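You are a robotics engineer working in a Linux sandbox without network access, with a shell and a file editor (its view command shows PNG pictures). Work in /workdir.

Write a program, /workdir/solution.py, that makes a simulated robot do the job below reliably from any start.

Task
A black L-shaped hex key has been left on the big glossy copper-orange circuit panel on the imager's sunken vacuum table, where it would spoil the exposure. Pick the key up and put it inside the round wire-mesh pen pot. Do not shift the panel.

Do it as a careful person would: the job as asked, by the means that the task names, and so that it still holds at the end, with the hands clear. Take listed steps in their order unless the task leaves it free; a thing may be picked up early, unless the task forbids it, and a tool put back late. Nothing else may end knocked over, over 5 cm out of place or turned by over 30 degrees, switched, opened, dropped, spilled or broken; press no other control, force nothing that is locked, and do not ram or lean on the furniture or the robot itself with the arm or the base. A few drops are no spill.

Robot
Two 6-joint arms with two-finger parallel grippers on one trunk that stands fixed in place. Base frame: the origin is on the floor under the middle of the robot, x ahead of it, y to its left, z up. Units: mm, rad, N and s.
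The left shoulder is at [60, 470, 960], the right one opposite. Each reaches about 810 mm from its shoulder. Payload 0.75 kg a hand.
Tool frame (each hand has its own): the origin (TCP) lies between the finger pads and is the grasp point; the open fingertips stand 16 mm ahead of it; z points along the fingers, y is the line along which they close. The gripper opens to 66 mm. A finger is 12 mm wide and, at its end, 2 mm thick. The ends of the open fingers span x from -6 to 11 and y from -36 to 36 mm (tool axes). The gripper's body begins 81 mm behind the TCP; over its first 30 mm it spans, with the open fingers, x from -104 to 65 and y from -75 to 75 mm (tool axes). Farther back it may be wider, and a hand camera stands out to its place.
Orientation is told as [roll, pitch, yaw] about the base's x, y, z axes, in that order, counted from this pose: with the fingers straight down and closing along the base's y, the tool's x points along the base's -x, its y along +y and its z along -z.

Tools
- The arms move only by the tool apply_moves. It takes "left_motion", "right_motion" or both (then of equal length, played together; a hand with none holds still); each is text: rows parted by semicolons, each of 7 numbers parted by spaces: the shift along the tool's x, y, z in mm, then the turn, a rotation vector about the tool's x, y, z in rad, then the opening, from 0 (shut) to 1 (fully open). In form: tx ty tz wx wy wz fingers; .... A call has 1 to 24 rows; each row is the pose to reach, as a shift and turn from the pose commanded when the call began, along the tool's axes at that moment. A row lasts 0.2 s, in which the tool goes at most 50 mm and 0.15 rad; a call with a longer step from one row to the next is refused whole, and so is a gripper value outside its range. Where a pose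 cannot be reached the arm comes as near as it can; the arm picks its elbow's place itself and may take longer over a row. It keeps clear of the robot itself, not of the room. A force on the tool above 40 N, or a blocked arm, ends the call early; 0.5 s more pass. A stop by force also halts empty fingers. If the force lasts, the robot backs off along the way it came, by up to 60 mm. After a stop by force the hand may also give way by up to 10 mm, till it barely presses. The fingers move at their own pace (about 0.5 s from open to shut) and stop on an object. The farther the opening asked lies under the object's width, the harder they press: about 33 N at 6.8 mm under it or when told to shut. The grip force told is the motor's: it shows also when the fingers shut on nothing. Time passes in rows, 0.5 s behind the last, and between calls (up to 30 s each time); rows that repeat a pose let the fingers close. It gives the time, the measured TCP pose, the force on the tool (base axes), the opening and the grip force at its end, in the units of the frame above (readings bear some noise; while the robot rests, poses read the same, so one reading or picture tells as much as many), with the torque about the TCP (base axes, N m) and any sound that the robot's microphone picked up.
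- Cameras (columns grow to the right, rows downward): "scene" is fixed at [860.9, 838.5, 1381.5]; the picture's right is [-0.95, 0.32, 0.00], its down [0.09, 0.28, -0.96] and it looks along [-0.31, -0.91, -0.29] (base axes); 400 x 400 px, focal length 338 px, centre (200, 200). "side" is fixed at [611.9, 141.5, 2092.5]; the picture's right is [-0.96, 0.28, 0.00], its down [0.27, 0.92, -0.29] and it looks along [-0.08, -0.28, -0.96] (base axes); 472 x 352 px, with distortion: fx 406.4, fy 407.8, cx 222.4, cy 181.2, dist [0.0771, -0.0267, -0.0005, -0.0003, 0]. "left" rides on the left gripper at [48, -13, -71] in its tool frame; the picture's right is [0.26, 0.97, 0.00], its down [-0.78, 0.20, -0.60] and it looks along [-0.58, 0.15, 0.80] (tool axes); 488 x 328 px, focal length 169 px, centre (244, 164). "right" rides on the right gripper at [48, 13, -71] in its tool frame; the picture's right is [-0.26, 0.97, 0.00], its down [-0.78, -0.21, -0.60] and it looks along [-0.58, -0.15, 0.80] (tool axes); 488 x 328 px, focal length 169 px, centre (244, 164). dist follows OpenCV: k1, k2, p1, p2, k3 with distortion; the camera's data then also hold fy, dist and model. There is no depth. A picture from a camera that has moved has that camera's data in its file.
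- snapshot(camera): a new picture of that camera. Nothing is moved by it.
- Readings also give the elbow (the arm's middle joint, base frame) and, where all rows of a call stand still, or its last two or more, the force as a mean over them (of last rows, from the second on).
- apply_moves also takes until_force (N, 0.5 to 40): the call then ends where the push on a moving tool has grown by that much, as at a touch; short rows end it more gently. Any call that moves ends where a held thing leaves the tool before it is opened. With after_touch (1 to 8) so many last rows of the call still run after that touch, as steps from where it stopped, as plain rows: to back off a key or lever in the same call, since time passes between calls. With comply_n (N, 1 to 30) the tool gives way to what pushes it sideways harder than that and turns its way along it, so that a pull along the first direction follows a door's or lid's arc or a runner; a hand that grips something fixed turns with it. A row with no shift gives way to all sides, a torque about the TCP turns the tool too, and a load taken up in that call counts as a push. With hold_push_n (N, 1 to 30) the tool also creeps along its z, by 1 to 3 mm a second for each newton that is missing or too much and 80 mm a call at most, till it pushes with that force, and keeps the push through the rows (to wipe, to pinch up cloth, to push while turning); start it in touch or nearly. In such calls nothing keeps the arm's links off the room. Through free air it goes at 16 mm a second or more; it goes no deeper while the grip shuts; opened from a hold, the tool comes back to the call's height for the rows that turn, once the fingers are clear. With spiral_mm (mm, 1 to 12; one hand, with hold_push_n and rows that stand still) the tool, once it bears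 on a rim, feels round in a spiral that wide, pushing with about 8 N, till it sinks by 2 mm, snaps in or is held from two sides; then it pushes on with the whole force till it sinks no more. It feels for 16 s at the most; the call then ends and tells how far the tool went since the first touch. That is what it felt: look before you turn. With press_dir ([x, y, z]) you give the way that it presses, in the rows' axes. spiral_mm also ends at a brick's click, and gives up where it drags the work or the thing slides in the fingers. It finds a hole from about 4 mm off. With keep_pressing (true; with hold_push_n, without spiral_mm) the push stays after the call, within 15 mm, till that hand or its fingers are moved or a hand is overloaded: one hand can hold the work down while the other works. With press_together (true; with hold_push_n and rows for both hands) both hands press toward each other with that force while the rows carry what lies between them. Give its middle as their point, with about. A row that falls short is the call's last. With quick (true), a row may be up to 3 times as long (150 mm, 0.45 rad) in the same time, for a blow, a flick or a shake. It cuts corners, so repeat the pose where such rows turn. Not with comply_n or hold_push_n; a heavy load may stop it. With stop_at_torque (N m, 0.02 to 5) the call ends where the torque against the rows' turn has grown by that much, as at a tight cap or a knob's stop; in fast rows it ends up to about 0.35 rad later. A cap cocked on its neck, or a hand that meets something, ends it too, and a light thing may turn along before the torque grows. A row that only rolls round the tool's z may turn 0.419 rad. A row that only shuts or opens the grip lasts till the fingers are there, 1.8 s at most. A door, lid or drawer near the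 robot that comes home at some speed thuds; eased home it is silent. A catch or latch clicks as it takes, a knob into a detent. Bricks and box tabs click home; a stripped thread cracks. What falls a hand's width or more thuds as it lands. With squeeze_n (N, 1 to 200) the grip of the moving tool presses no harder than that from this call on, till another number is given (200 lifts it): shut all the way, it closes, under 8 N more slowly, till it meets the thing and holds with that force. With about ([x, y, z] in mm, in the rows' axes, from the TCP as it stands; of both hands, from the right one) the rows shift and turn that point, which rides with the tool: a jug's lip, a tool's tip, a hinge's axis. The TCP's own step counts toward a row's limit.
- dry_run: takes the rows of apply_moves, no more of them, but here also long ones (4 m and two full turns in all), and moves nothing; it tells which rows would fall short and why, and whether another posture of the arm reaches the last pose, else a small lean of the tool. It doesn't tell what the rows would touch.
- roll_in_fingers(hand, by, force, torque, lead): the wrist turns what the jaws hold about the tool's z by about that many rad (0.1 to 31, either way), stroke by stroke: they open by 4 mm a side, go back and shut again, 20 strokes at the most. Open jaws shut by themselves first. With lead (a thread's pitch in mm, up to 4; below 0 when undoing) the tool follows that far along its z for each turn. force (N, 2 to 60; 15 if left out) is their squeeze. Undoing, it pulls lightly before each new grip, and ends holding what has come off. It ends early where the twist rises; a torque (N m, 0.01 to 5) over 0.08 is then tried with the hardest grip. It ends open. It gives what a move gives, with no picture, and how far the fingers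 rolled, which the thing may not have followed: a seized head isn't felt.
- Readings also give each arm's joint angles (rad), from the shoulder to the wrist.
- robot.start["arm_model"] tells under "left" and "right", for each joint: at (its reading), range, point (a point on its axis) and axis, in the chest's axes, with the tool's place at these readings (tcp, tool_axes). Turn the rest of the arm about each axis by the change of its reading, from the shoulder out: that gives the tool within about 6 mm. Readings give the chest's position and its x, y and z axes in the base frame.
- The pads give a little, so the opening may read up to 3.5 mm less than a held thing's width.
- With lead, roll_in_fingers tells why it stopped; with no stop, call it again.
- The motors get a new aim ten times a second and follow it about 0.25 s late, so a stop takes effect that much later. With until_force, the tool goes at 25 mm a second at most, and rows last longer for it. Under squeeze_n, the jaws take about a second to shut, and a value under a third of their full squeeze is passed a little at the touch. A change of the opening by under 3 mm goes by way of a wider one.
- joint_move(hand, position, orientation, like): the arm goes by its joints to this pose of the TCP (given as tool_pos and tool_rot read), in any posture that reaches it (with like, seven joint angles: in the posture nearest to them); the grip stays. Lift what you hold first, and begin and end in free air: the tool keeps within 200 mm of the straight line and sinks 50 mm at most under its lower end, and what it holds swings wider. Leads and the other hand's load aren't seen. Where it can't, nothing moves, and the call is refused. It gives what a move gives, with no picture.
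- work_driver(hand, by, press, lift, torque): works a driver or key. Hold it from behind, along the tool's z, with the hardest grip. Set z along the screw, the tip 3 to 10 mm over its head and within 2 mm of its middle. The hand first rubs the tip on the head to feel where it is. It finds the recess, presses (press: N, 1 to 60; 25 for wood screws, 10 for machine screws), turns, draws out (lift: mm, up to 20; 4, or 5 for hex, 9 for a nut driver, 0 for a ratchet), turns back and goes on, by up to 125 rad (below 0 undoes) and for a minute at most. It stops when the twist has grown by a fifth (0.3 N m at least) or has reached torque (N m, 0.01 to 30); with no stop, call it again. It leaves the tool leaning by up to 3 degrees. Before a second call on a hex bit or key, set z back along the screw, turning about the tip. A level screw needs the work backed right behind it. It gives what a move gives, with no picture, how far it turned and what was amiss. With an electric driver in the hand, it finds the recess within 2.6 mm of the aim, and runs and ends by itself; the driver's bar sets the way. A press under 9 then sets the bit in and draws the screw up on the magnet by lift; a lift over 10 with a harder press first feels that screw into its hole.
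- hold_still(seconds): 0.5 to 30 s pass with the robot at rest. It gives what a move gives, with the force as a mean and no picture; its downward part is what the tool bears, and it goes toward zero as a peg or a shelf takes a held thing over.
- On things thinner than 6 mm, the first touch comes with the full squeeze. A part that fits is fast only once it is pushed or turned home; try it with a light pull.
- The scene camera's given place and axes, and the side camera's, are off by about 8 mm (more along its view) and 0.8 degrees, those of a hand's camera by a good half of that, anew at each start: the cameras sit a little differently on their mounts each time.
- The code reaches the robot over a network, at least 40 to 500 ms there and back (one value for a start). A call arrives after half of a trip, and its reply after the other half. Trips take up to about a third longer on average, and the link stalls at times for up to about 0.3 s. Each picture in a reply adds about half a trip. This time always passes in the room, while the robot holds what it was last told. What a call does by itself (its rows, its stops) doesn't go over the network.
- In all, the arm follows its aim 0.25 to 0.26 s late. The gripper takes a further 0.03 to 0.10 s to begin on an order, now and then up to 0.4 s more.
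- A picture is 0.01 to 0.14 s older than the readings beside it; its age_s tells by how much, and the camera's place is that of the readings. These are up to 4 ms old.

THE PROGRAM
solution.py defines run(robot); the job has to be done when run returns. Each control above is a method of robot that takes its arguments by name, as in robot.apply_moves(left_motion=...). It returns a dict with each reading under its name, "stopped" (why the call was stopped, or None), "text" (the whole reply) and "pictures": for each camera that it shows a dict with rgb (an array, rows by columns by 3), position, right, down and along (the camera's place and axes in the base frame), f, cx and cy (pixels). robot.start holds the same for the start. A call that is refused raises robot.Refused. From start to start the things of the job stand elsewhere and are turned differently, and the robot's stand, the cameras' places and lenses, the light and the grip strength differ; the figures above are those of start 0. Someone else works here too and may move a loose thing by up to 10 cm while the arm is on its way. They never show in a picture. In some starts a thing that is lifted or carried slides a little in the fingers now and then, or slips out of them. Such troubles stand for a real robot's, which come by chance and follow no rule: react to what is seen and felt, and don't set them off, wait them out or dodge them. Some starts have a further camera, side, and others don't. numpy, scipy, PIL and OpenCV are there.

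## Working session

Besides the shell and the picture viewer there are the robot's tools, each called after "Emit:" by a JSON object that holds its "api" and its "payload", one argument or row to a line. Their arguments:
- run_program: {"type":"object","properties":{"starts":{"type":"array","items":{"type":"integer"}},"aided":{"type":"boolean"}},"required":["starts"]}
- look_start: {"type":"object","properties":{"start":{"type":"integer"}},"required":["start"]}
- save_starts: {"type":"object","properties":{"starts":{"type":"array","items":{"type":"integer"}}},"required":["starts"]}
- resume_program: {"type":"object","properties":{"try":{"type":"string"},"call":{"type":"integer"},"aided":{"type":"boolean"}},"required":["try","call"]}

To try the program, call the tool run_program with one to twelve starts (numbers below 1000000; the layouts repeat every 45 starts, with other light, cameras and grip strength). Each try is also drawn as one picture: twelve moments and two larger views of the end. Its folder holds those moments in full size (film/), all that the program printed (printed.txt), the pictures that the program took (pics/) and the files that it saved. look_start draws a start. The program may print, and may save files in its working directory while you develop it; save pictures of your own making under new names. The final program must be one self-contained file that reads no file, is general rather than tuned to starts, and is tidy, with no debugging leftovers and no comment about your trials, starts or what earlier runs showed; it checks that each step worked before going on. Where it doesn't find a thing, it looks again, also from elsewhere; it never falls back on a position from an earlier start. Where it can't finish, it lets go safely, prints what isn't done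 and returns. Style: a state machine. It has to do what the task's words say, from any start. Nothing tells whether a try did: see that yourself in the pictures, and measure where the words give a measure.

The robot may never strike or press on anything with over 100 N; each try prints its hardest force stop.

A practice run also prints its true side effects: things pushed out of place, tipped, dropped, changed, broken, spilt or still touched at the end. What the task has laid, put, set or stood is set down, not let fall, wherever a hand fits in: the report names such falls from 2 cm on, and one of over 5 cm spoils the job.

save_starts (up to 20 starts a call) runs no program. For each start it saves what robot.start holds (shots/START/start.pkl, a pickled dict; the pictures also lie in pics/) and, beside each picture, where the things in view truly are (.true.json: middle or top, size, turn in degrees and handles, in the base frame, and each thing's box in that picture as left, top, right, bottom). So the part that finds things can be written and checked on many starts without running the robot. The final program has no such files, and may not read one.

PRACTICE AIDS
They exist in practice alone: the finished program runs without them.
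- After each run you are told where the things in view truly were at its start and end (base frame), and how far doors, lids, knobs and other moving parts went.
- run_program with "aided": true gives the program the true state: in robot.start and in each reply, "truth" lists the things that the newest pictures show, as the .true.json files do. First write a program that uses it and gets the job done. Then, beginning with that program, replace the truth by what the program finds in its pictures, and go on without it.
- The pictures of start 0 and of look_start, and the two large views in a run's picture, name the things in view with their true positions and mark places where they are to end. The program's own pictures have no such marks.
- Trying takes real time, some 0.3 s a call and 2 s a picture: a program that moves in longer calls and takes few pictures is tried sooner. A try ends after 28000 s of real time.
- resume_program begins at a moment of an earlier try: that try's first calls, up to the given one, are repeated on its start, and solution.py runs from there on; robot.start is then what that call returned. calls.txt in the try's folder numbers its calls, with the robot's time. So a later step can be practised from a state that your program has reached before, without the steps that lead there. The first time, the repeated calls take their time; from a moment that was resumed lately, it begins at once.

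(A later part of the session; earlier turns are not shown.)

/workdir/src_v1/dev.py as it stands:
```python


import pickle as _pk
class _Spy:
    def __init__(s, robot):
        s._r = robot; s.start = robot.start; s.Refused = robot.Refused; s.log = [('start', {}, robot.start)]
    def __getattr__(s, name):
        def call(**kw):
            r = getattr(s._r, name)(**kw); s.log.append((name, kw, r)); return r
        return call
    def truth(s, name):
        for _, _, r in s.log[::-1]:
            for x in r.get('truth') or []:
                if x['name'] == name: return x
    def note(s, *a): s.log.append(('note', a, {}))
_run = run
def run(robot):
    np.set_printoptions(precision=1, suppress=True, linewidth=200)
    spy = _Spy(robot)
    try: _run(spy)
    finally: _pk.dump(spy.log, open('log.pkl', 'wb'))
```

```bash
cd /workdir && ls && cat b.sh && wc -l src/*.py && cat src/p1_vision.py
```

```text
a1.py
a2.py
a3.py
a4.py
a5.py
a6.py
a7.py
a8.py
b.sh
base_exp.py
d1.py
d2.py
d3.py
d4.py
d5.py
d6.py
ds.py
k1.pkl
k1.py
k2.pkl
k2.py
k3.py
k4.py
k5.py
k6.py
k7.py
k8.py
kin.py
lv.py
man.py
mont.py
o1.txt
o2.txt
pics
q1.pkl
q1.py
q2.py
runs
say.py
shots
solution.py
src
src_v1
start0
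study.py
summ.py
t1.py
tips.py
v
vw.py
cd /workdir; cat src/p1_vision.py src/p2_arm.py src/p3_plan.py src/p4_job.py src/dev.py > solution.py; python3 -c "import ast;ast.parse(open('/workdir/solution.py').read())"
   70 src/dev.py
   47 src/e1.py
   11 src/e2.py
   11 src/e3.py
  442 src/p1_vision.py
  165 src/p2_arm.py
  250 src/p3_plan.py
  346 src/p4_job.py
 1342 total
"""Moves the hex key from the circuit panel into the mesh pen pot.

The key is longer than the pot is wide, and often no single arm reaches both. So one
hand lifts the key off the panel and lays it on the counter; the hand nearer to the pot
takes it by the end of its long leg, turns it upright and stands it in the pot.

Units are mm, rad, N and s, in the robot's base frame.
"""
from dataclasses import dataclass, replace

import cv2
import numpy as np
from scipy.ndimage import distance_transform_edt
from scipy.optimize import least_squares
from scipy.spatial.transform import Rotation, Slerp

UP = np.array([0.0, 0.0, 1.0])
HANDS = ("left", "right")

# The station and its things. Heights are first guesses that sight and touch correct.
PANEL_Z, COUNTER_Z = 874.0, 900.0
KEY_LONG, KEY_SHORT, KEY_RADIUS = 92.8, 34.8, 3.2      # legs from the bend's middle
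POT_RADIUS, POT_HEIGHT, POT_FLOOR = 39.0, 97.0, 3.0
WORKSPACE = (180.0, 900.0, -620.0, 620.0)              # x from, x to, y from, y to
REACHABLE = (220.0, 830.0, -500.0, 530.0)

# The gripper, in tool axes. TIP lies between the fingertips' corners on the camera's side.
TIP = np.array([9.0, 0.0, 16.0])
FULL_WIDTH = 66.0
FINGER = np.array([[9, 0, 16], [-3, 0, 16], [9, 2, 16], [-3, 2, 16],
                   [16, 0, -50], [-11, 0, -50], [16, 36, -50], [-11, 36, -50]], float)
CARRIAGE = np.array([[x, y, z] for x in (-40, 16) for y in (0, 40) for z in (-40, -81)], float)
BODY = np.array([[x, y, z] for x in (-104, -50, 10, 65) for y in (-75, -25, 25, 75)
                 for z in (-81, -111)]
                + [[x, y, z] for x in (-45, 45) for y in (-45, 45) for z in (-155, -200, -240)], float)


def unit(v):
    return v / np.linalg.norm(v, axis=-1, keepdims=True)


def turn(rotvec):
    return Rotation.from_rotvec(rotvec).as_matrix()


def rotvec(matrix):
    return Rotation.from_matrix(matrix).as_rotvec()


def heading(angle):
    angle = np.asarray(angle, float)
    return np.stack([np.cos(angle), np.sin(angle), np.zeros_like(angle)], -1)


def sample(image, uv):
    """Bilinear values of an image at pixel positions; NaN outside it."""
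    flat = np.nan_to_num(uv.reshape(-1, 2), nan=-9.0).clip(-9, 9999).astype(np.float32)
    count = len(flat)
    grid = np.resize(flat, (-(-count // 1000), 1000, 2))
    values = cv2.remap(image, grid, None, cv2.INTER_LINEAR, borderValue=np.nan)
    return values.ravel()[:count].reshape(uv.shape[:-1])


def climb(score, mean, spread, rounds=9, batch=900):
    """Maximises score(parameter rows, blur) by the cross-entropy method, coarse to fine."""
    rng = np.random.default_rng(0)
    cov = spread.T @ spread
    for step in range(rounds):
        rows = rng.multivariate_normal(mean, cov, batch)
        rows[0] = mean
        values = score(rows, max(0.0, 1.0 - step / (rounds - 3)))
        elite = rows[np.argsort(-values)[:batch // 16]]
        mean, cov = elite.mean(0), 1.2 * np.cov(elite.T) + 0.05 * cov
    return mean


# ---------------------------------------------------------------------------- cameras

class View:
    """A picture with its camera. Pixels that show the hand's own fingers are NaN."""

    def __init__(self, picture):
        self.rgb = picture["rgb"].astype(np.float32)
        self.position = np.array(picture["position"], float)
        axes = np.stack([picture["right"], picture["down"], picture["along"]], 1)
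        self.axes = Rotation.from_matrix(axes).as_matrix()
        self.focal = np.array([picture["f"], picture.get("fy", picture["f"])], float)
        self.centre = np.array([picture["cx"], picture["cy"]], float) - 0.5
        self.dist = np.array(picture.get("dist", np.zeros(5)), float)
        self.shade = np.log(cv2.GaussianBlur(self.rgb.sum(2), (0, 0), 0.6) + 20)
        self.red = np.log(cv2.GaussianBlur(self.rgb[..., 0] + 0.1 * self.rgb[..., 1], (0, 0), 0.6) + 20)
        self.edges = np.hypot(cv2.Sobel(self.red, -1, 1, 0), cv2.Sobel(self.red, -1, 0, 1)) / 8
        self.green = cv2.GaussianBlur(self.rgb[..., 1], (0, 0), 1.0)
        self.grain = cv2.GaussianBlur(abs(self.shade - cv2.medianBlur(self.shade, 5)), (0, 0), 1.2)
        self.hidden = np.zeros(self.shade.shape, bool)

    def project(self, points):
        v = (np.asarray(points, float) - self.position) @ self.axes
        depth = np.where(v[..., 2] > 5, v[..., 2], np.nan)
        x, y = v[..., 0] / depth, v[..., 1] / depth
        if self.dist.any():
            k1, k2, p1, p2, k3 = self.dist
            r2 = np.where(x * x + y * y < 1.5, x * x + y * y, np.nan)
            gain = 1 + r2 * (k1 + r2 * (k2 + r2 * k3))
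            x, y = (x * gain + 2 * p1 * x * y + p2 * (r2 + 2 * x * x),
                    y * gain + p1 * (r2 + 2 * y * y) + 2 * p2 * x * y)
        return np.stack([x, y], -1) * self.focal + self.centre

    def rays(self, uv):
        xy = (np.asarray(uv, float) - self.centre) / self.focal
        if self.dist.any():
            xy = cv2.undistortPoints(xy[:, None], np.eye(3), self.dist)[:, 0]
        return unit(np.c_[xy, np.ones(len(xy))]) @ self.axes.T

    def silhouette(self, solid):
        """The pixels that the convex solid with these corners covers."""
        uv = self.project(solid)
        uv = uv[np.isfinite(uv).all(1)].clip(-9999, 9999).round().astype(np.int32)
        mask = np.zeros(self.shade.shape, np.uint8)
        if len(uv):
            cv2.fillConvexPoly(mask, cv2.convexHull(uv), 1)
        return cv2.dilate(mask, np.ones((5, 5), np.uint8)) > 0

    def hide(self, solid):
        self.hidden |= self.silhouette(solid)
        for image in (self.shade, self.red, self.edges, self.green, self.grain):
            image[self.hidden] = np.nan

    def edge_planes(self):
        """Normals of the planes through the camera and each straight edge, and edge lengths."""
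        grey = self.rgb[..., :2].mean(2).astype(np.uint8)
        found = cv2.createLineSegmentDetector(cv2.LSD_REFINE_STD).detect(grey)[0]
        ends = np.zeros((0, 2, 2)) if found is None else found.reshape(-1, 2, 2)
        length = np.linalg.norm(ends[:, 1] - ends[:, 0], axis=1)
        column, row = ends.mean(1).astype(int).T
        keep = (length > 14) & ~self.hidden[row, column]
        if not keep.any():
            return np.zeros((0, 3)), length[keep]
        return unit(np.cross(self.rays(ends[keep, 0]), self.rays(ends[keep, 1]))), length[keep]


def room_yaw(view):
    """The direction of the room's walls and furniture, within a quarter turn."""
    normals, length = view.edge_planes()
    angles = np.radians(np.arange(-45, 45, 0.25))
    miss = np.minimum(np.abs(heading(angles) @ normals.T),
                      np.abs(heading(angles + np.pi / 2) @ normals.T))
    return angles[(np.minimum(length, 80) * np.exp(-0.5 * (miss / 0.02) ** 2)).sum(1).argmax()]


def tilt_error(view, yaw, doubt):
    """The turn that lines the picture's straight edges up with the room's three axes.

    Wherever the edges leave it open, it is held back by its expected size, doubt.
    """
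    normals, length = view.edge_planes()
    room = turn(UP * yaw)
    normals = normals @ room
    noise = np.hypot(0.004, 0.35 / length)
    steps = np.linspace(-2.7, 2.7, 13) * doubt
    grid = np.stack(np.meshgrid(steps, steps, steps), -1).reshape(-1, 3)
    miss = np.abs(turn(grid) @ normals.T).min(1)
    votes = (np.minimum(length, 80) * np.exp(-0.5 * (miss / np.hypot(noise, 0.012)) ** 2)).sum(1)
    error = turn(grid[(votes - 20 * (grid ** 2).sum(1) / doubt ** 2).argmax()])
    for step in range(12):
        turned = normals @ error.T
        axis = np.abs(turned).argmin(1)
        miss = turned[np.arange(len(turned)), axis]
        slope = np.cross(turned, np.eye(3)[axis])
        scale = np.hypot(noise, 0.012 * 0.6 ** step)
        weight = 1 / (scale * (1 + (miss / scale / 1.5) ** 2)) ** 2
        matrix = (slope.T * weight) @ slope + np.eye(3) / doubt ** 2
        pull = slope.T @ (weight * miss) + rotvec(error) / doubt ** 2
        error = turn(-np.linalg.solve(matrix, pull)) @ error
    return room @ error @ room.T


def mount_from_fingertips(view):
    """The camera's true place in tool axes, from the open fingertips, or None.

    The view's camera has to be given in tool axes.
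    """
    tips = np.array([TIP + [0, side * FULL_WIDTH / 2, 0] for side in (-1, 1)])
    steps = np.arange(-26, 26.1, 0.5)
    shifts = np.stack(np.meshgrid(steps, steps), -1)
    seen = []
    for tip, side in zip(tips, (-1, 1)):
        apex = view.project(tip)
        edges = unit(view.project(tip + np.array([[-5, 0, 0], [1, 5 * side, -10]])) - apex)
        fit = 1.0
        for edge, other in (edges, edges[::-1]):
            out = np.array([-edge[1], edge[0]])
            out *= -1.2 * np.sign(out @ other)
            spots = apex + shifts + edge * np.arange(2, 11, 1.5)[:, None, None, None]
            step = sample(view.shade, spots + out) - sample(view.shade, spots - out)
            fit = fit * np.tanh(step / 0.8).mean(0).clip(0)
        if np.nanmax(fit) < 0.2:
            return None
        seen.append(apex + shifts.reshape(-1, 2)[np.nanargmax(fit)])
    result = least_squares(lambda d: (view.project(tips - d) - seen).ravel(), np.zeros(3))
    if np.abs(result.fun).max() > 1.5 or np.linalg.norm(result.x) > 20:
        return None
    return view.position + result.x


def ground_grid(box, cell, z):
    x, y = np.meshgrid(np.arange(box[0], box[1], cell), np.arange(box[2], box[3], cell),
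                       indexing="ij")
    return np.stack([x, y, np.full_like(x, z)], -1)


def box_around(point, reach):
    return (point[0] - reach, point[0] + reach, point[1] - reach, point[1] + reach)


def peaks(score, count, apart):
    """Indices of the highest separate peaks of a map."""
    score = np.nan_to_num(score, nan=-9.0).astype(np.float32)
    top = cv2.dilate(score, np.ones((2 * apart + 1,) * 2, np.uint8))
    spots = np.argwhere((score >= top) & (score > 0))
    return [tuple(spot) for spot in spots[np.argsort(-score[tuple(spots.T)])[:count]]]


# ---------------------------------------------------------------------------- the key

@dataclass
class Key:
    """A key lying flat: its bend, its long leg's yaw, and the side its short leg is on."""
    bend: np.ndarray
    yaw: float
    side: int
    score: float = 0.0

    @property
    def long_way(self):
        return heading(self.yaw)

    @property
    def short_way(self):
        return heading(self.yaw + self.side * np.pi / 2)

    @property
    def middle(self):
        return self.bend + self.long_way * 45 + self.short_way * 10

    def points(self):
        legs = np.vstack([np.linspace(0, KEY_LONG, 6)[:, None] * self.long_way,
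                          np.linspace(17, KEY_SHORT, 2)[:, None] * self.short_way])
        return self.bend[..., None, :] + legs


def outline_contrast(view, bend, long_way, short_way, blur):
    """How much darker than its surroundings each part of the key's outline is.

    Takes rows of poses. Gives, for each, a value between -1 and 1 for both sides of each
    half of the long leg, both sides of the short leg, and the three ends (NaN if unseen).
    """
    def contrast(points, way, mode):
        ray = points - view.position
        pixel = np.linalg.norm(ray, axis=-1, keepdims=True) / view.focal[0]
        ray = unit(ray)
        if mode == "end":
            facing = (way * ray).sum(-1, keepdims=True)
            out, edge = unit(way - facing * ray), KEY_RADIUS * np.abs(facing)
        else:
            out, edge = mode * unit(np.cross(way, ray)), KEY_RADIUS
        gap = pixel * (1.3 + 2.2 * blur)
        inner = edge - gap if mode == "end" else np.maximum(edge - gap, 0)
        step = (sample(view.red, view.project(points + out * (edge + gap)))
                - sample(view.red, view.project(points + out * inner)))
        values = 0.7 * np.tanh(step / 0.08) + 0.3 * np.tanh(step / 0.4)
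        seen = np.isfinite(values).sum(1)
        return np.where(seen * 2 >= values.shape[1], np.nansum(values, 1) / seen.clip(1), np.nan)

    def along(way, start, stop, count):
        return bend[:, None] + way[:, None] * np.linspace(start, stop, count)[:, None]

    legs = ((long_way, 8, 48, 7), (long_way, 52, KEY_LONG - 2, 7), (short_way, 9, KEY_SHORT - 2, 6))
    parts = [contrast(along(*leg), leg[0][:, None], side) for leg in legs for side in (-1, 1)]
    for way, length in ((long_way, KEY_LONG), (short_way, KEY_SHORT), (-long_way, KEY_RADIUS)):
        parts.append(contrast(along(way, length, length, 1), way[:, None], "end"))
    return np.stack(parts, 1)


OUTLINE_WEIGHTS = np.array([1, 1, 1, 1, 1, 1, 0.8, 0.6, 0.6]) / 8.0


def key_score(view, key):
    """One figure for a fit: a key shows all its parts and ends, and lies in plain surroundings."""
    parts = outline_contrast(view, key.bend[None], key.long_way[None], key.short_way[None], 0.0)[0]
    parts = np.nan_to_num(parts, nan=0.2)
    weakest_leg = parts[:6].reshape(3, 2).mean(1).min()
    u, v = np.meshgrid(np.arange(-30, 126, 3.0), np.arange(-30, 66, 3.0))
    away = np.minimum(np.hypot(u - u.clip(0, KEY_LONG), v), np.hypot(u, v - v.clip(0, KEY_SHORT)))
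    band = (10 < away) & (away < 28)
    around = key.bend + u[band, None] * key.long_way + v[band, None] * key.short_way
    clutter = np.nan_to_num(np.tanh(sample(view.edges, view.project(around)) / 0.15), nan=0.1).mean()
    return float(0.25 * parts[:6].mean() + 0.25 * weakest_leg + 0.5 * parts[6:].mean() - 1.3 * clutter)


def fit_key(view, guess, shift=5.0, height_doubt=4.0):
    """Refines a lying key's pose, its height too, on its outline in the picture."""
    def score(rows, blur):
        parts = outline_contrast(view, rows[:, :3], heading(rows[:, 3]),
                                 heading(rows[:, 3] + guess.side * np.pi / 2), blur)
        fit = np.nan_to_num(parts, nan=0.1) @ OUTLINE_WEIGHTS
        return fit - 0.004 * ((rows[:, 2] - guess.bend[2]) / height_doubt) ** 2

    ray = guess.middle - view.position
    swing = np.r_[-45 * heading(guess.yaw + np.pi / 2), 1]
    spread = np.array([[shift, 0, 0, 0], [0, shift, 0, 0],
                       np.r_[ray / ray[2], 0] * height_doubt, swing * 0.06])
    best = climb(score, np.r_[guess.bend, guess.yaw], spread)
    key = Key(best[:3], best[3], guess.side)
    return replace(key, score=key_score(view, key))


def search_key(view, box, counter, count=3):
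    """Fits of the most key-like dark shapes that lie within the box, best first."""
    cell = 2.0
    ground = ground_grid(box, cell, 0.0)
    ground[..., 2] = counter.level(ground) + KEY_RADIUS
    uv = view.project(ground)
    red = np.nan_to_num(view.red, nan=0.0)
    pixel = np.linalg.norm(ground - view.position, axis=-1) / view.focal[0]
    dark = np.zeros(pixel.shape, np.float32)
    for size in (35, 21, 13, 7):
        disc = cv2.getStructuringElement(cv2.MORPH_ELLIPSE, (size, size))
        thin = np.where(view.hidden, np.nan, cv2.morphologyEx(red, cv2.MORPH_BLACKHAT, disc))
        dark = np.where((size == 35) | (13 / pixel < size), np.tanh(sample(thin, uv) / 0.15), dark)
    dark = np.where(counter.on_station(ground), np.nan_to_num(dark, nan=0.1), 0).astype(np.float32)

    def mean_along(start, stop):
        kernel = np.zeros((61, 61), np.float32)
        a, b = (np.round((p[1::-1] / cell + 30) * 16).astype(int).tolist() for p in (start, stop))
        kernel = cv2.line(kernel.astype(np.uint8), a, b, 255, 1, cv2.LINE_AA, 4).astype(np.float32)
        return kernel / kernel.sum()

    best, pose = np.full(dark.shape, -9.0), np.zeros(dark.shape + (2,))
    for yaw in np.radians(np.arange(0, 360, 6)):
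        u, v = heading(yaw), heading(yaw + np.pi / 2)
        bend = -45 * u

        def ridge(start, stop, across):
            flanks = sum(mean_along(start + s * across, stop + s * across) for s in (-12, 12))
            return cv2.filter2D(dark, -1, mean_along(start, stop) - 0.5 * flanks)

        long_leg = np.minimum(ridge(bend, 0 * u, v), ridge(0 * u, 45 * u, v))
        beyond = cv2.filter2D(dark, -1, mean_along(54 * u, 59 * u) + mean_along(-59 * u, -55 * u))
        for side in (-1, 1):
            short_leg = ridge(bend + side * 10 * v, bend + side * 32 * v, u)
            value = long_leg + 0.5 * short_leg + np.minimum(long_leg, short_leg) - 0.3 * beyond
            better = value > best
            best[better], pose[better] = value[better], (yaw, side)
    guesses = [Key(ground[i] - 45 * heading(pose[i][0]), pose[i][0], int(pose[i][1]))
               for i in peaks(best, count, 8)]
    return sorted((fit_key(view, guess) for guess in guesses), key=lambda key: -key.score)


# ---------------------------------------------------------------------------- the pot

@dataclass
class Pot:
    base: np.ndarray
    score: float = 0.0

    @property
    def middle(self):
        return self.base + UP * POT_HEIGHT / 2

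    @property
    def mouth(self):
        return self.base + UP * POT_HEIGHT

    def rings(self):
        ring = POT_RADIUS * heading(np.arange(16) * np.pi / 8)
        return np.vstack([self.base + ring, self.mouth + ring])

    def gap(self, points):
        """The least distance from the pot to each set of points."""
        x, y, z = np.moveaxis(points - self.mouth, -1, 0)
        return np.sqrt(((np.sqrt(x * x + y * y) - POT_RADIUS).clip(0) ** 2 + z.clip(0) ** 2).min(-1))


def pot_contrast(view, bases, blur, count=36):
    """For rows of places: how clearly the rim shows as a ring and the floor as a dark disc."""
    ways = heading(np.arange(count) * 2 * np.pi / count)
    results = []
    for height, radius in ((POT_HEIGHT, POT_RADIUS), (2.0, POT_RADIUS - 0.5)):
        ring = bases[:, None] + UP * height + ways * radius
        uv = view.project(ring)
        tangent = unit(view.project(ring + np.cross(UP, ways)) - uv)
        out = np.stack([-tangent[..., 1], tangent[..., 0]], -1)
        out *= np.sign((out * (view.project(ring + ways) - uv)).sum(-1, keepdims=True))
        wire = 1.8 * view.focal[0] / np.linalg.norm(ring - view.position, axis=-1, keepdims=True)
        out *= wire + 1.3 + 2.0 * blur
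        inner, middle, outer = (sample(view.shade, uv + s * out) for s in (-1, 0, 1))
        step = (inner + outer) / 2 - middle if height > 50 else outer - (inner + middle) / 2
        values = np.tanh(step / 0.3)
        seen = np.isfinite(values).sum(1)
        results.append(np.nansum(values, 1) / seen.clip(0.6 * count))
    return np.stack(results, 1)


def fit_pot(view, guess, shift=6.0, height_doubt=5.0):
    def score(rows, blur):
        fit = pot_contrast(view, rows, blur, 60) @ [0.6, 0.4]
        return fit - 0.004 * ((rows[:, 2] - guess.base[2]) / height_doubt) ** 2

    ray = guess.middle - view.position
    spread = np.array([[shift, 0, 0], [0, shift, 0], ray / ray[2] * height_doubt])
    base = climb(score, guess.base, spread, batch=500)
    parts = pot_contrast(view, base[None], 0.0, 60)[0]
    return Pot(base, float(0.5 * parts.mean() + 0.5 * parts.min()))


def search_pot(view, box, count=3):
    """Fits of the most pot-like shapes that stand on the counter, best first."""
    ground = ground_grid(box, 5.0, COUNTER_Z)
    parts = np.vstack([pot_contrast(view, row, 0.6, 24) for row in ground])
    score = (parts.mean(1) + parts.min(1)).reshape(ground.shape[:2])
    return sorted((fit_pot(view, Pot(ground[i])) for i in peaks(score, count, 6)),
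                  key=lambda pot: -pot.score)


def key_in_pot(view, pot):
    """How clearly the picture shows the key leaning in the pot, its short leg down."""
    def score(rows, blur):
        bend = pot.base + np.c_[rows[:, :2], np.full(len(rows), POT_FLOOR + KEY_RADIUS)]
        long_way = unit(np.c_[rows[:, 2:4] - rows[:, :2], np.full(len(rows), 80.0)])
        short_way = unit(np.cross(long_way, np.cross(heading(rows[:, 4]), long_way)))
        parts = np.nan_to_num(outline_contrast(view, bend, long_way, short_way, blur))
        return parts[:, :6].mean(1)

    rng = np.random.default_rng(0)
    bends, tops = (heading(rng.uniform(0, 2 * np.pi, 6000))[:, :2] * (POT_RADIUS - KEY_RADIUS)
                   for _ in range(2))
    rows = np.c_[bends * np.sqrt(rng.uniform(0, 1, (6000, 1))), tops, rng.uniform(0, 2 * np.pi, 6000)]
    fits = [climb(score, row, np.diag([3, 3, 3, 3, 0.3]), batch=400)
            for row in rows[np.argsort(-score(rows, 1.0))[:4]]]
    key_in_pot.fit = fits[score(np.array(fits), 0.0).argmax()]
    return float(score(np.array(fits), 0.0).max())
```

```bash
cd /workdir && cat src/p2_arm.py src/p3_plan.py
```

```text
# ---------------------------------------------------------------------------- the arms

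FINGERS_DOWN = np.diag([-1.0, 1.0, -1.0])
EMPTY_WIDTH = 1.5


def leaning(azimuth, lean):
    """Tool axes with the fingers leaning towards an azimuth and the camera underneath."""
    return turn(UP * azimuth) @ turn([0, -lean, 0]) @ FINGERS_DOWN


class Blocked(Exception):
    """A move could not be made as planned."""


class Slipped(Exception):
    """The key has left the fingers."""


class Arm:
    """One arm. Poses are those of the fingertips (TIP), with the tool's true axes."""

    def __init__(self, robot, name):
        self.robot, self.name = robot, name
        self.sign = 1 if name == "left" else -1
        start = self.reading = robot.start
        model = start["arm_model"][name]
        points = np.array(model["point"])
        self.shoulder = start["chest position"] + points[1] @ np.array(start["chest axes"])
        self.links = np.linalg.norm(np.diff([*points[[1, 3, 5]], model["tcp"]], axis=0), axis=1)
        self.tilt = np.eye(3)           # true axes = tilt @ axes as read
        self.aim_tcp, self.aim_axes = self.read_pose()
        self.opening = 1.0
        self.holding = False
        camera = View(start["pictures"][name])
        self.drawn_mount = self.mount = (camera.position - self.aim_tcp) @ self.aim_axes
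        self.camera_axes = self.aim_axes.T @ camera.axes
        self.brightest = start["pictures"][name]["rgb"]     # of all pictures with open fingers
        self.last_look = None

    def read_pose(self):
        axes = Rotation.from_euler("xyz", self.reading[self.name + "_tool_rot"]).as_matrix()
        return np.array(self.reading[self.name + "_tool_pos"], float), axes @ FINGERS_DOWN

    @property
    def tip(self):
        tcp, axes = self.read_pose()
        return tcp + axes @ TIP

    @property
    def axes(self):
        return self.tilt @ self.read_pose()[1]

    @property
    def aim(self):
        return self.aim_tcp + self.aim_axes @ TIP

    @property
    def width(self):
        return self.reading[self.name + "_width"]

    def joints(self, tcp, axes):
        """Base yaw, upper arm and forearm pitch and the three wrist angles; NaN out of reach."""
        upper, fore, hand = self.links
        x, y, z = axes.T
        wrist = tcp - hand * z - self.shoulder
        span = np.linalg.norm(wrist, axis=-1)
        span = np.where((200 < span) & (span < upper + fore - 1), span, np.nan)
        yaw = np.arctan2(wrist[..., 1], wrist[..., 0])
        pitch = np.arccos(wrist[..., 2] / span)
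        lift = pitch - np.arccos((span ** 2 + upper ** 2 - fore ** 2) / (2 * span * upper))
        dip = pitch + np.arccos((span ** 2 + fore ** 2 - upper ** 2) / (2 * span * fore))
        sin, cos = np.sin(dip)[..., None], np.cos(dip)[..., None]
        ahead, below = heading(yaw) * sin + UP * cos, heading(yaw) * cos - UP * sin
        return np.stack([yaw, lift, dip, np.arctan2(heading(yaw + np.pi / 2) @ z, below @ z),
                         np.arccos((ahead @ z).clip(-1, 1)), np.arctan2(ahead @ y, -ahead @ x)], -1)

    def ease(self, tip, axes):
        """How far (rad) poses keep the arm from its limits; below zero they are out of reach."""
        read = self.tilt.T @ axes
        q = np.moveaxis(self.joints(tip - read @ TIP, read), -1, 0)
        spare = np.min([q[2] - q[1] - 0.4, 1.38 - q[1], 2.2 - abs(q[3]), q[4] - 0.2, 2.15 - q[4],
                        2.95 - abs(q[5])], axis=0)
        return np.nan_to_num(spare, nan=-1.0)

    def path(self, tip, axes, speed):
        """Tool poses on a straight line, turning the way that the wrist's joints allow."""
        axes = self.tilt.T @ axes
        tcp = tip - axes @ TIP
        q0, q1 = self.joints(self.aim_tcp, self.aim_axes), self.joints(tcp, axes)
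        if np.isnan(q1).any():
            raise Blocked("the pose is out of the %s arm's reach" % self.name)
        share = np.linspace(0, 1, 41)[:, None]
        if np.isnan(q0).any() or np.abs(q1 - q0).max() < 0.3:
            turns = self.aim_axes @ turn(share * rotvec(self.aim_axes.T @ axes))
        else:
            q = q0 + share * (q1 - q0)
            turns = (Rotation.from_euler("ZY", q[:, [0, 2]])
                     * Rotation.from_euler("ZYZ", q[:, 3:])).as_matrix()
        swing = np.linalg.norm(rotvec(turns[:-1].transpose(0, 2, 1) @ turns[1:]), axis=1).max() * 40
        count = int(np.ceil(max(np.linalg.norm(tcp - self.aim_tcp) / speed,
                                swing / min(0.1, speed / 150), 1)))
        steps = np.ones(count) if count < 3 else np.r_[0.5, np.ones(count - 1), 0.5]
        shares = np.cumsum(steps) / steps.sum()
        blend = Slerp(share[:, 0], Rotation.from_matrix(turns))
        return [(self.aim + s * (tip - self.aim) - m @ TIP, m)
                for s, m in zip(shares, blend(shares.clip(0, 1)).as_matrix())]

    def play(self, poses, **options):
        for first in range(0, len(poses), 24):
            batch = poses[first:first + 24]
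            rows = [np.r_[(tcp - self.aim_tcp) @ self.aim_axes, rotvec(self.aim_axes.T @ axes),
                          self.opening] for tcp, axes in batch]
            motion = "; ".join(" ".join("%.5f" % v for v in row) for row in rows)
            self.reading = self.robot.apply_moves(**{self.name + "_motion": motion}, **options)
            self.aim_tcp, self.aim_axes = batch[-1]
            stopped = self.reading["stopped"] or ""
            if stopped:
                self.aim_tcp, self.aim_axes = self.read_pose()
            if "left the tool" in stopped or self.holding and self.width < EMPTY_WIDTH:
                raise Slipped
            if stopped:
                raise Blocked(stopped)

    def move(self, tip, axes=None, speed=30.0):
        """Moves the aim, by speed mm a row. The soft arm comes to rest near it."""
        axes = self.tilt @ self.aim_axes if axes is None else axes
        self.play(self.path(np.array(tip, float), axes, speed))

    def set_opening(self, width, **options):
        self.opening = width / FULL_WIDTH
        self.play([(self.aim_tcp, self.aim_axes)] * 3, **options)

    def look(self, yaw):
        """A new view of the hand's camera, placed by its true mount and the room's edges."""
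        picture = self.robot.snapshot(camera=self.name)["pictures"][self.name]
        if self.width > FULL_WIDTH - 0.5:
            self.calibrate_mount(picture)
        view = View(picture)
        view.position, view.axes = self.mount, self.camera_axes
        for side in (-1, 1):
            for solid in (FINGER, CARRIAGE):
                view.hide((solid + [0, max(self.width, 0) / 2, 0]) * [1, side, 1])
        tcp, read = self.read_pose()
        doubt = 0.05
        if self.last_look is not None:
            moved = (np.linalg.norm(tcp - self.last_look[0]) / 400
                     + np.linalg.norm(rotvec(self.last_look[1].T @ read)))
            doubt = min(doubt, 0.02 + 0.06 * moved)
        self.last_look = tcp, read
        view.axes = self.tilt @ read @ self.camera_axes
        change = tilt_error(view, yaw, doubt)
        self.tilt, view.axes = change @ self.tilt, change @ view.axes
        view.position = self.tip + self.axes @ (self.mount - TIP)
        return view

    def calibrate_mount(self, picture):
        self.brightest = np.maximum(self.brightest, picture["rgb"])
        view = View(dict(picture, rgb=self.brightest))
        view.position, view.axes = self.drawn_mount, self.camera_axes
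        mount = mount_from_fingertips(view)
        if mount is not None:
            self.mount = mount


# ---------------------------------------------------------------------------- planning

GRASP_WIDTH, RELEASE_WIDTH = 34.0, 12.0
UPRIGHT_LEAN = np.radians(45)       # of the hand that will turn the key upright
UPRIGHT_GRIP = KEY_LONG - 15        # where it holds the long leg, from the bend
CARRY_Z = COUNTER_Z + 35
VIEW_Z = COUNTER_Z + POT_HEIGHT + 50
SAFE_Z = COUNTER_Z + POT_HEIGHT + 90
MIN_EASE = 0.1


def fingers(width):
    """Points along the fingers' edges, from the fingertips, in tool axes."""
    edges = np.linspace(FINGER[:4], FINGER[4:], 23).reshape(-1, 3) + [0, width / 2, 0]
    return np.vstack([edges, edges * [1, -1, 1]]) - TIP


OPEN_FINGERS = fingers(GRASP_WIDTH)[::9]
HAND = np.vstack([BODY - TIP, OPEN_FINGERS])


class Counter:
    """A map of the pale counter top, voted for by the views that show it."""
    CELL = 5.0

    def __init__(self, views, pot=None):
        self.ground = ground_grid(WORKSPACE, self.CELL, COUNTER_Z)
        pale, seen = np.zeros((2,) + self.ground.shape[:2])
        for view in views:
            image = np.where(view.silhouette(pot.rings()), np.nan, view.green) if pot else view.green
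            green = sample(image, view.project(self.ground))
            ray = view.position - self.ground
            shown = np.isfinite(green) & (unit(ray)[..., 2] > 0.4)
            if shown.sum() > 50:
                weight = shown / np.linalg.norm(ray, axis=-1)
                pale += weight * (green > 0.8 * max(np.percentile(green[shown], 90), 190))
                seen += weight
        top = pale > 0.6 * seen
        if pot:
            top |= pot.gap(self.ground[..., None, :]) < np.where(seen > 0, 10, 60)
        top = top.astype(np.uint8)
        for operation, size in ((cv2.MORPH_CLOSE, 3), (cv2.MORPH_OPEN, 9), (cv2.MORPH_CLOSE, 7)):
            top = cv2.morphologyEx(top, operation, np.ones((size, size), np.uint8))
        patches = cv2.connectedComponents(top)[1]
        areas = np.bincount(patches.ravel(), top.ravel())
        top = areas[patches] > 0.15 * areas.max()
        self.inland = self.CELL * (distance_transform_edt(np.pad(top, 1))[1:-1, 1:-1]
                                   - distance_transform_edt(~top))

    def margin(self, points):
        """How far points lie inside the counter's edges; negative off the counter."""
        index = np.round((points[..., :2] - self.ground[0, 0, :2]) / self.CELL).astype(int)
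        i, j = np.moveaxis(index.clip(0, np.array(self.inland.shape) - 1), -1, 0)
        return self.inland[i, j]

    def on_station(self, points):
        """Whether points lie on the counter or in the bed that it encloses."""
        top = self.ground[self.inland > -8, :2]
        return ((top.min(0) < points[..., :2]) & (points[..., :2] < top.max(0))).all(-1)

    def level(self, points):
        return np.where(self.margin(points) > 0, COUNTER_Z, PANEL_Z)


@dataclass
class Grasp:
    """A pinch across one leg, with the fingers leaning along that leg."""
    arm: Arm
    on_long_leg: bool
    place: float        # along the leg, from the bend
    towards: int        # 1: the fingers point at the leg's free end; -1: at the bend
    lean: float
    skew: float = 0.0   # how far the closing fingers will swing the key round
    upright: bool = False

    def leg(self, key):
        return key.long_way if self.on_long_leg else key.short_way

    def gripped(self, key):
        """The key as it lies once the fingers have closed on it."""
        swung = replace(key, yaw=key.yaw + self.skew)
        return replace(swung, bend=key.bend + (self.leg(key) - self.leg(swung)) * self.place)

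    def pose(self, key):
        key = self.gripped(key)
        way = self.leg(key) * self.towards
        slope = np.tan(self.lean)
        pad_middle = (min(12 * np.cos(self.lean), 3 / slope) - 3 * slope) / 2
        tip = key.bend + self.leg(key) * self.place - way * pad_middle - UP * KEY_RADIUS
        return tip, leaning(np.arctan2(way[1], way[0]), self.lean)

    def stations(self, key):
        """The fingertips' places on the way in, from which the camera sees the key."""
        tip, axes = self.pose(key)
        return [tip - 70 * axes[:, 2] + UP * 35, tip - 30 * axes[:, 2] + UP * 15, tip]

    def comfort(self, key, pot, counter):
        """From 1 where reach and room are ample to 0 where the hand cannot get to the key."""
        tip, axes = self.pose(key)
        way = np.stack(self.stations(key) + [tip + UP * 60])
        ease = self.arm.ease(way, axes).min(0)
        hand = HAND @ axes.T
        gap = pot.gap(way[:3, ..., None, :] + hand[hand[:, 2] < 175]).min(0)
        sunken = tip[..., 2].max() < (PANEL_Z + COUNTER_Z) / 2
        low = tip[..., None, :] + (hand if sunken else hand[:len(BODY)])
        headroom = np.maximum(low[..., 2] - COUNTER_Z, -counter.margin(low)).min(-1)
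        return np.min([ease / 0.35, (gap - 12) / 40, (headroom - 8) / 12], axis=0).clip(-1, 1)


def upright_grasps(arm):
    return [Grasp(arm, True, UPRIGHT_GRIP, -1, UPRIGHT_LEAN + np.radians(more), skew, True)
            for skew in (0, -0.15, 0.15) for more in (0, -6, 5)]


def lifting_grasps(arms):
    return [Grasp(arm, on_long_leg, place, towards, lean, skew) for arm in arms
            for on_long_leg, place in ((True, 32.0), (False, 22.0)) for towards in (1, -1)
            for lean in np.radians(np.arange(19, 53, 3)) for skew in (0, -0.2, 0.2, -0.4, 0.4)]


def relay_places(key, taker, pot, counter):
    """For each turn of the key, the places on the counter from which the taker can turn it
    upright, with their comfort."""
    spots = counter.ground[::2, ::2].reshape(-1, 3) + UP * KEY_RADIUS
    spots = spots[(counter.margin(spots) > 10) & (np.linalg.norm(spots - pot.base, axis=1) < 500)]
    for swing in np.radians(np.arange(-180, 180, 10)):
        laid = Key(spots, key.yaw + swing, key.side)
        comfort = np.minimum((counter.margin(laid.points()).min(-1) - 5) / 30,
                             (pot.gap(laid.points()) - 25) / 30)
        for slack in (-0.08, 0.08):
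            live = comfort > 0
            if live.any():
                askew = Key(spots[live], laid.yaw + slack, key.side)
                comfort[live] = np.minimum(comfort[live],
                                           upright_grasps(taker)[0].comfort(askew, pot, counter))
        if (comfort > 0).any():
            yield replace(laid, bend=spots[comfort > 0]), comfort[comfort > 0]


def plan_relay(grasps, key, taker, pot, counter):
    """The best of these grasps and the key as it is to be laid for the taker, or None."""
    def awkwardness(grasp):
        return 0.4 * grasp.lean + 2 * abs(grasp.skew)

    places = list(relay_places(key, taker, pot, counter))
    best, best_worth = None, 0.0
    for grasp in sorted(grasps, key=awkwardness):
        at_start = grasp.comfort(key, pot, counter)
        if at_start * np.exp(-awkwardness(grasp)) <= best_worth:
            continue
        held, hold = grasp.gripped(key), replace(grasp, skew=0.0)
        for laid, comfort in places:
            swing, shifts = laid.yaw - held.yaw, (laid.bend - held.bend) * [1, 1, 0]
            thrift = np.exp(-awkwardness(grasp) - 0.05 * abs(swing)
                            - np.linalg.norm(shifts, axis=1) / 2000)
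            worth = np.minimum(comfort, at_start) * thrift
            for to_go in (0.0, 0.33, 0.67):
                live = worth > best_worth
                if live.any():
                    carried = Key((laid.bend - to_go * shifts)[live], laid.yaw - to_go * swing, key.side)
                    worth[live] = np.minimum(worth[live],
                                             thrift[live] * hold.comfort(carried, pot, counter))
            if worth.max() > best_worth:
                best, best_worth = (grasp, replace(laid, bend=laid.bend[worth.argmax()])), worth.max()
    return best


def stand_offset(axes, load):
    """The fingertips' offset from the pot's base with the key standing on its floor,
    and the room that then remains to the wall."""
    key, hand = load @ axes.T, fingers(RELEASE_WIDTH) @ axes.T
    height = POT_FLOOR + KEY_RADIUS - key[:, 2].min()
    inside = hand[hand[:, 2] + height < POT_HEIGHT + 2]
    rounded = (key[:, None] + KEY_RADIUS * heading(np.arange(8) * np.pi / 4)).reshape(-1, 3)
    (x, y), radius = cv2.minEnclosingCircle(np.vstack([rounded, inside])[:, :2].astype(np.float32))
    return np.array([-x, -y, height]), POT_RADIUS - 1.5 - radius


def over_mouth(axes, load, pot, height):
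    """The fingertips' place with the key's short leg centred at this height over the rim."""
    foot = load[[0, -1]] @ axes.T
    return pot.mouth + UP * (height + KEY_RADIUS - foot[:, 2].min()) - foot.mean(0) * [1, 1, 0]


def sighting_place(axes, load, pot):
    """A place short of the pot from which the camera sees it past the fingers."""
    return over_mouth(axes, load, pot, 35) - 50 * unit(axes[:, 2] * [1, 1, 0])


def plan_insertion(arm, load, pot):
    """The hand's axes over the pot and inside it, or None.

    Where the pot is far, the hand comes in flatter and rights itself on the way down.
    """
    best, best_worth = None, -15.0
    wrist_now = arm.joints(arm.aim_tcp, arm.aim_axes)[5]
    shapes = [(lean, roll) + stand_offset(turn([roll, 0, 0]) @ leaning(0, -lean), load)
              for lean in np.radians(np.arange(20, 56, 4)) for roll in np.radians(np.arange(-18, 19, 6))]
    for lean, roll, offset, room in sorted(shapes, key=lambda shape: -shape[3]):
        for azimuth in np.radians(np.arange(0, 360, 10)):
            spin = turn(UP * azimuth)
            tip, inside = pot.base + spin @ offset, spin @ turn([roll, 0, 0]) @ leaning(0, -lean)
            for flatter in (0.0, 0.15, 0.3, 0.45):
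                worth = min(room, 12) - 12 * flatter
                if worth <= best_worth or arm.ease(tip, inside) < MIN_EASE:
                    break
                above = inside @ turn([0, flatter, 0])
                way = np.array([over_mouth(above, load, pot, 45), sighting_place(above, load, pot)])
                ease = min(arm.ease(way, above).min(), arm.ease(tip + UP * 20, inside))
                twist = abs(arm.joints(tip - inside @ TIP, inside)[5] - wrist_now)
                worth -= 50 * max(0.3 - ease, 0) + 0.7 * np.nan_to_num(twist)
                if ease > 0 and worth > best_worth:
                    best, best_worth = (above, inside), worth
    return best


def viewing_pose(arm, point, leans=(25, 32, 39, 46, 53, 60, 18, 11, 4), swing=0.0):
    """A pose above the pot's height from which the fingers leave the point in view, or None."""
    away = point - arm.shoulder
    for lean in np.radians(leans):
        axes = leaning(np.arctan2(away[1], away[0]) + swing, lean)
        sight, camera = axes @ unit(np.array([-0.2, 0, 1])), axes @ (arm.mount - TIP)
        distance = max(240, (point[2] - camera[2] - VIEW_Z) / sight[2])
        tip = point - distance * sight - camera
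        if arm.ease(tip, axes) > 0.2:
            return tip, axes
    return None


def way_up(arm, tip, axes, height):
    """Places from the tip up to a height, drawn inward where the arm would not reach them."""
    inward = np.arange(0, 200, 5)[:, None] * unit((arm.shoulder - tip) * [1, 1, 0])
    count = int(np.ceil((height - tip[2]) / 70))
    lines = [np.r_[tip[:2], z] + inward for z in np.linspace(tip[2], height, max(count, 0) + 1)[1:]]
    places = [line[np.argmax(arm.ease(line, axes) > MIN_EASE)] for line in lines]
    upright = sum(np.allclose(place[:2], tip[:2]) for place in places)
    return places[max(upright - 1, 0):]


def likeliest_places(sightings):
    """The places of things seen in several views, those with the most support first."""
    places = np.array([thing.middle for thing in sightings]).reshape(-1, 3)
    scores = np.array([max(thing.score, 0) for thing in sightings])
    near = np.linalg.norm((places[:, None] - places)[..., :2], axis=-1) < 50
    while scores.any():
        group = near[(near @ scores ** 2 * (scores > 0)).argmax()] & (scores > 0)
        yield np.average(places[group], 0, scores[group] ** 2)
        scores[group] = 0
```

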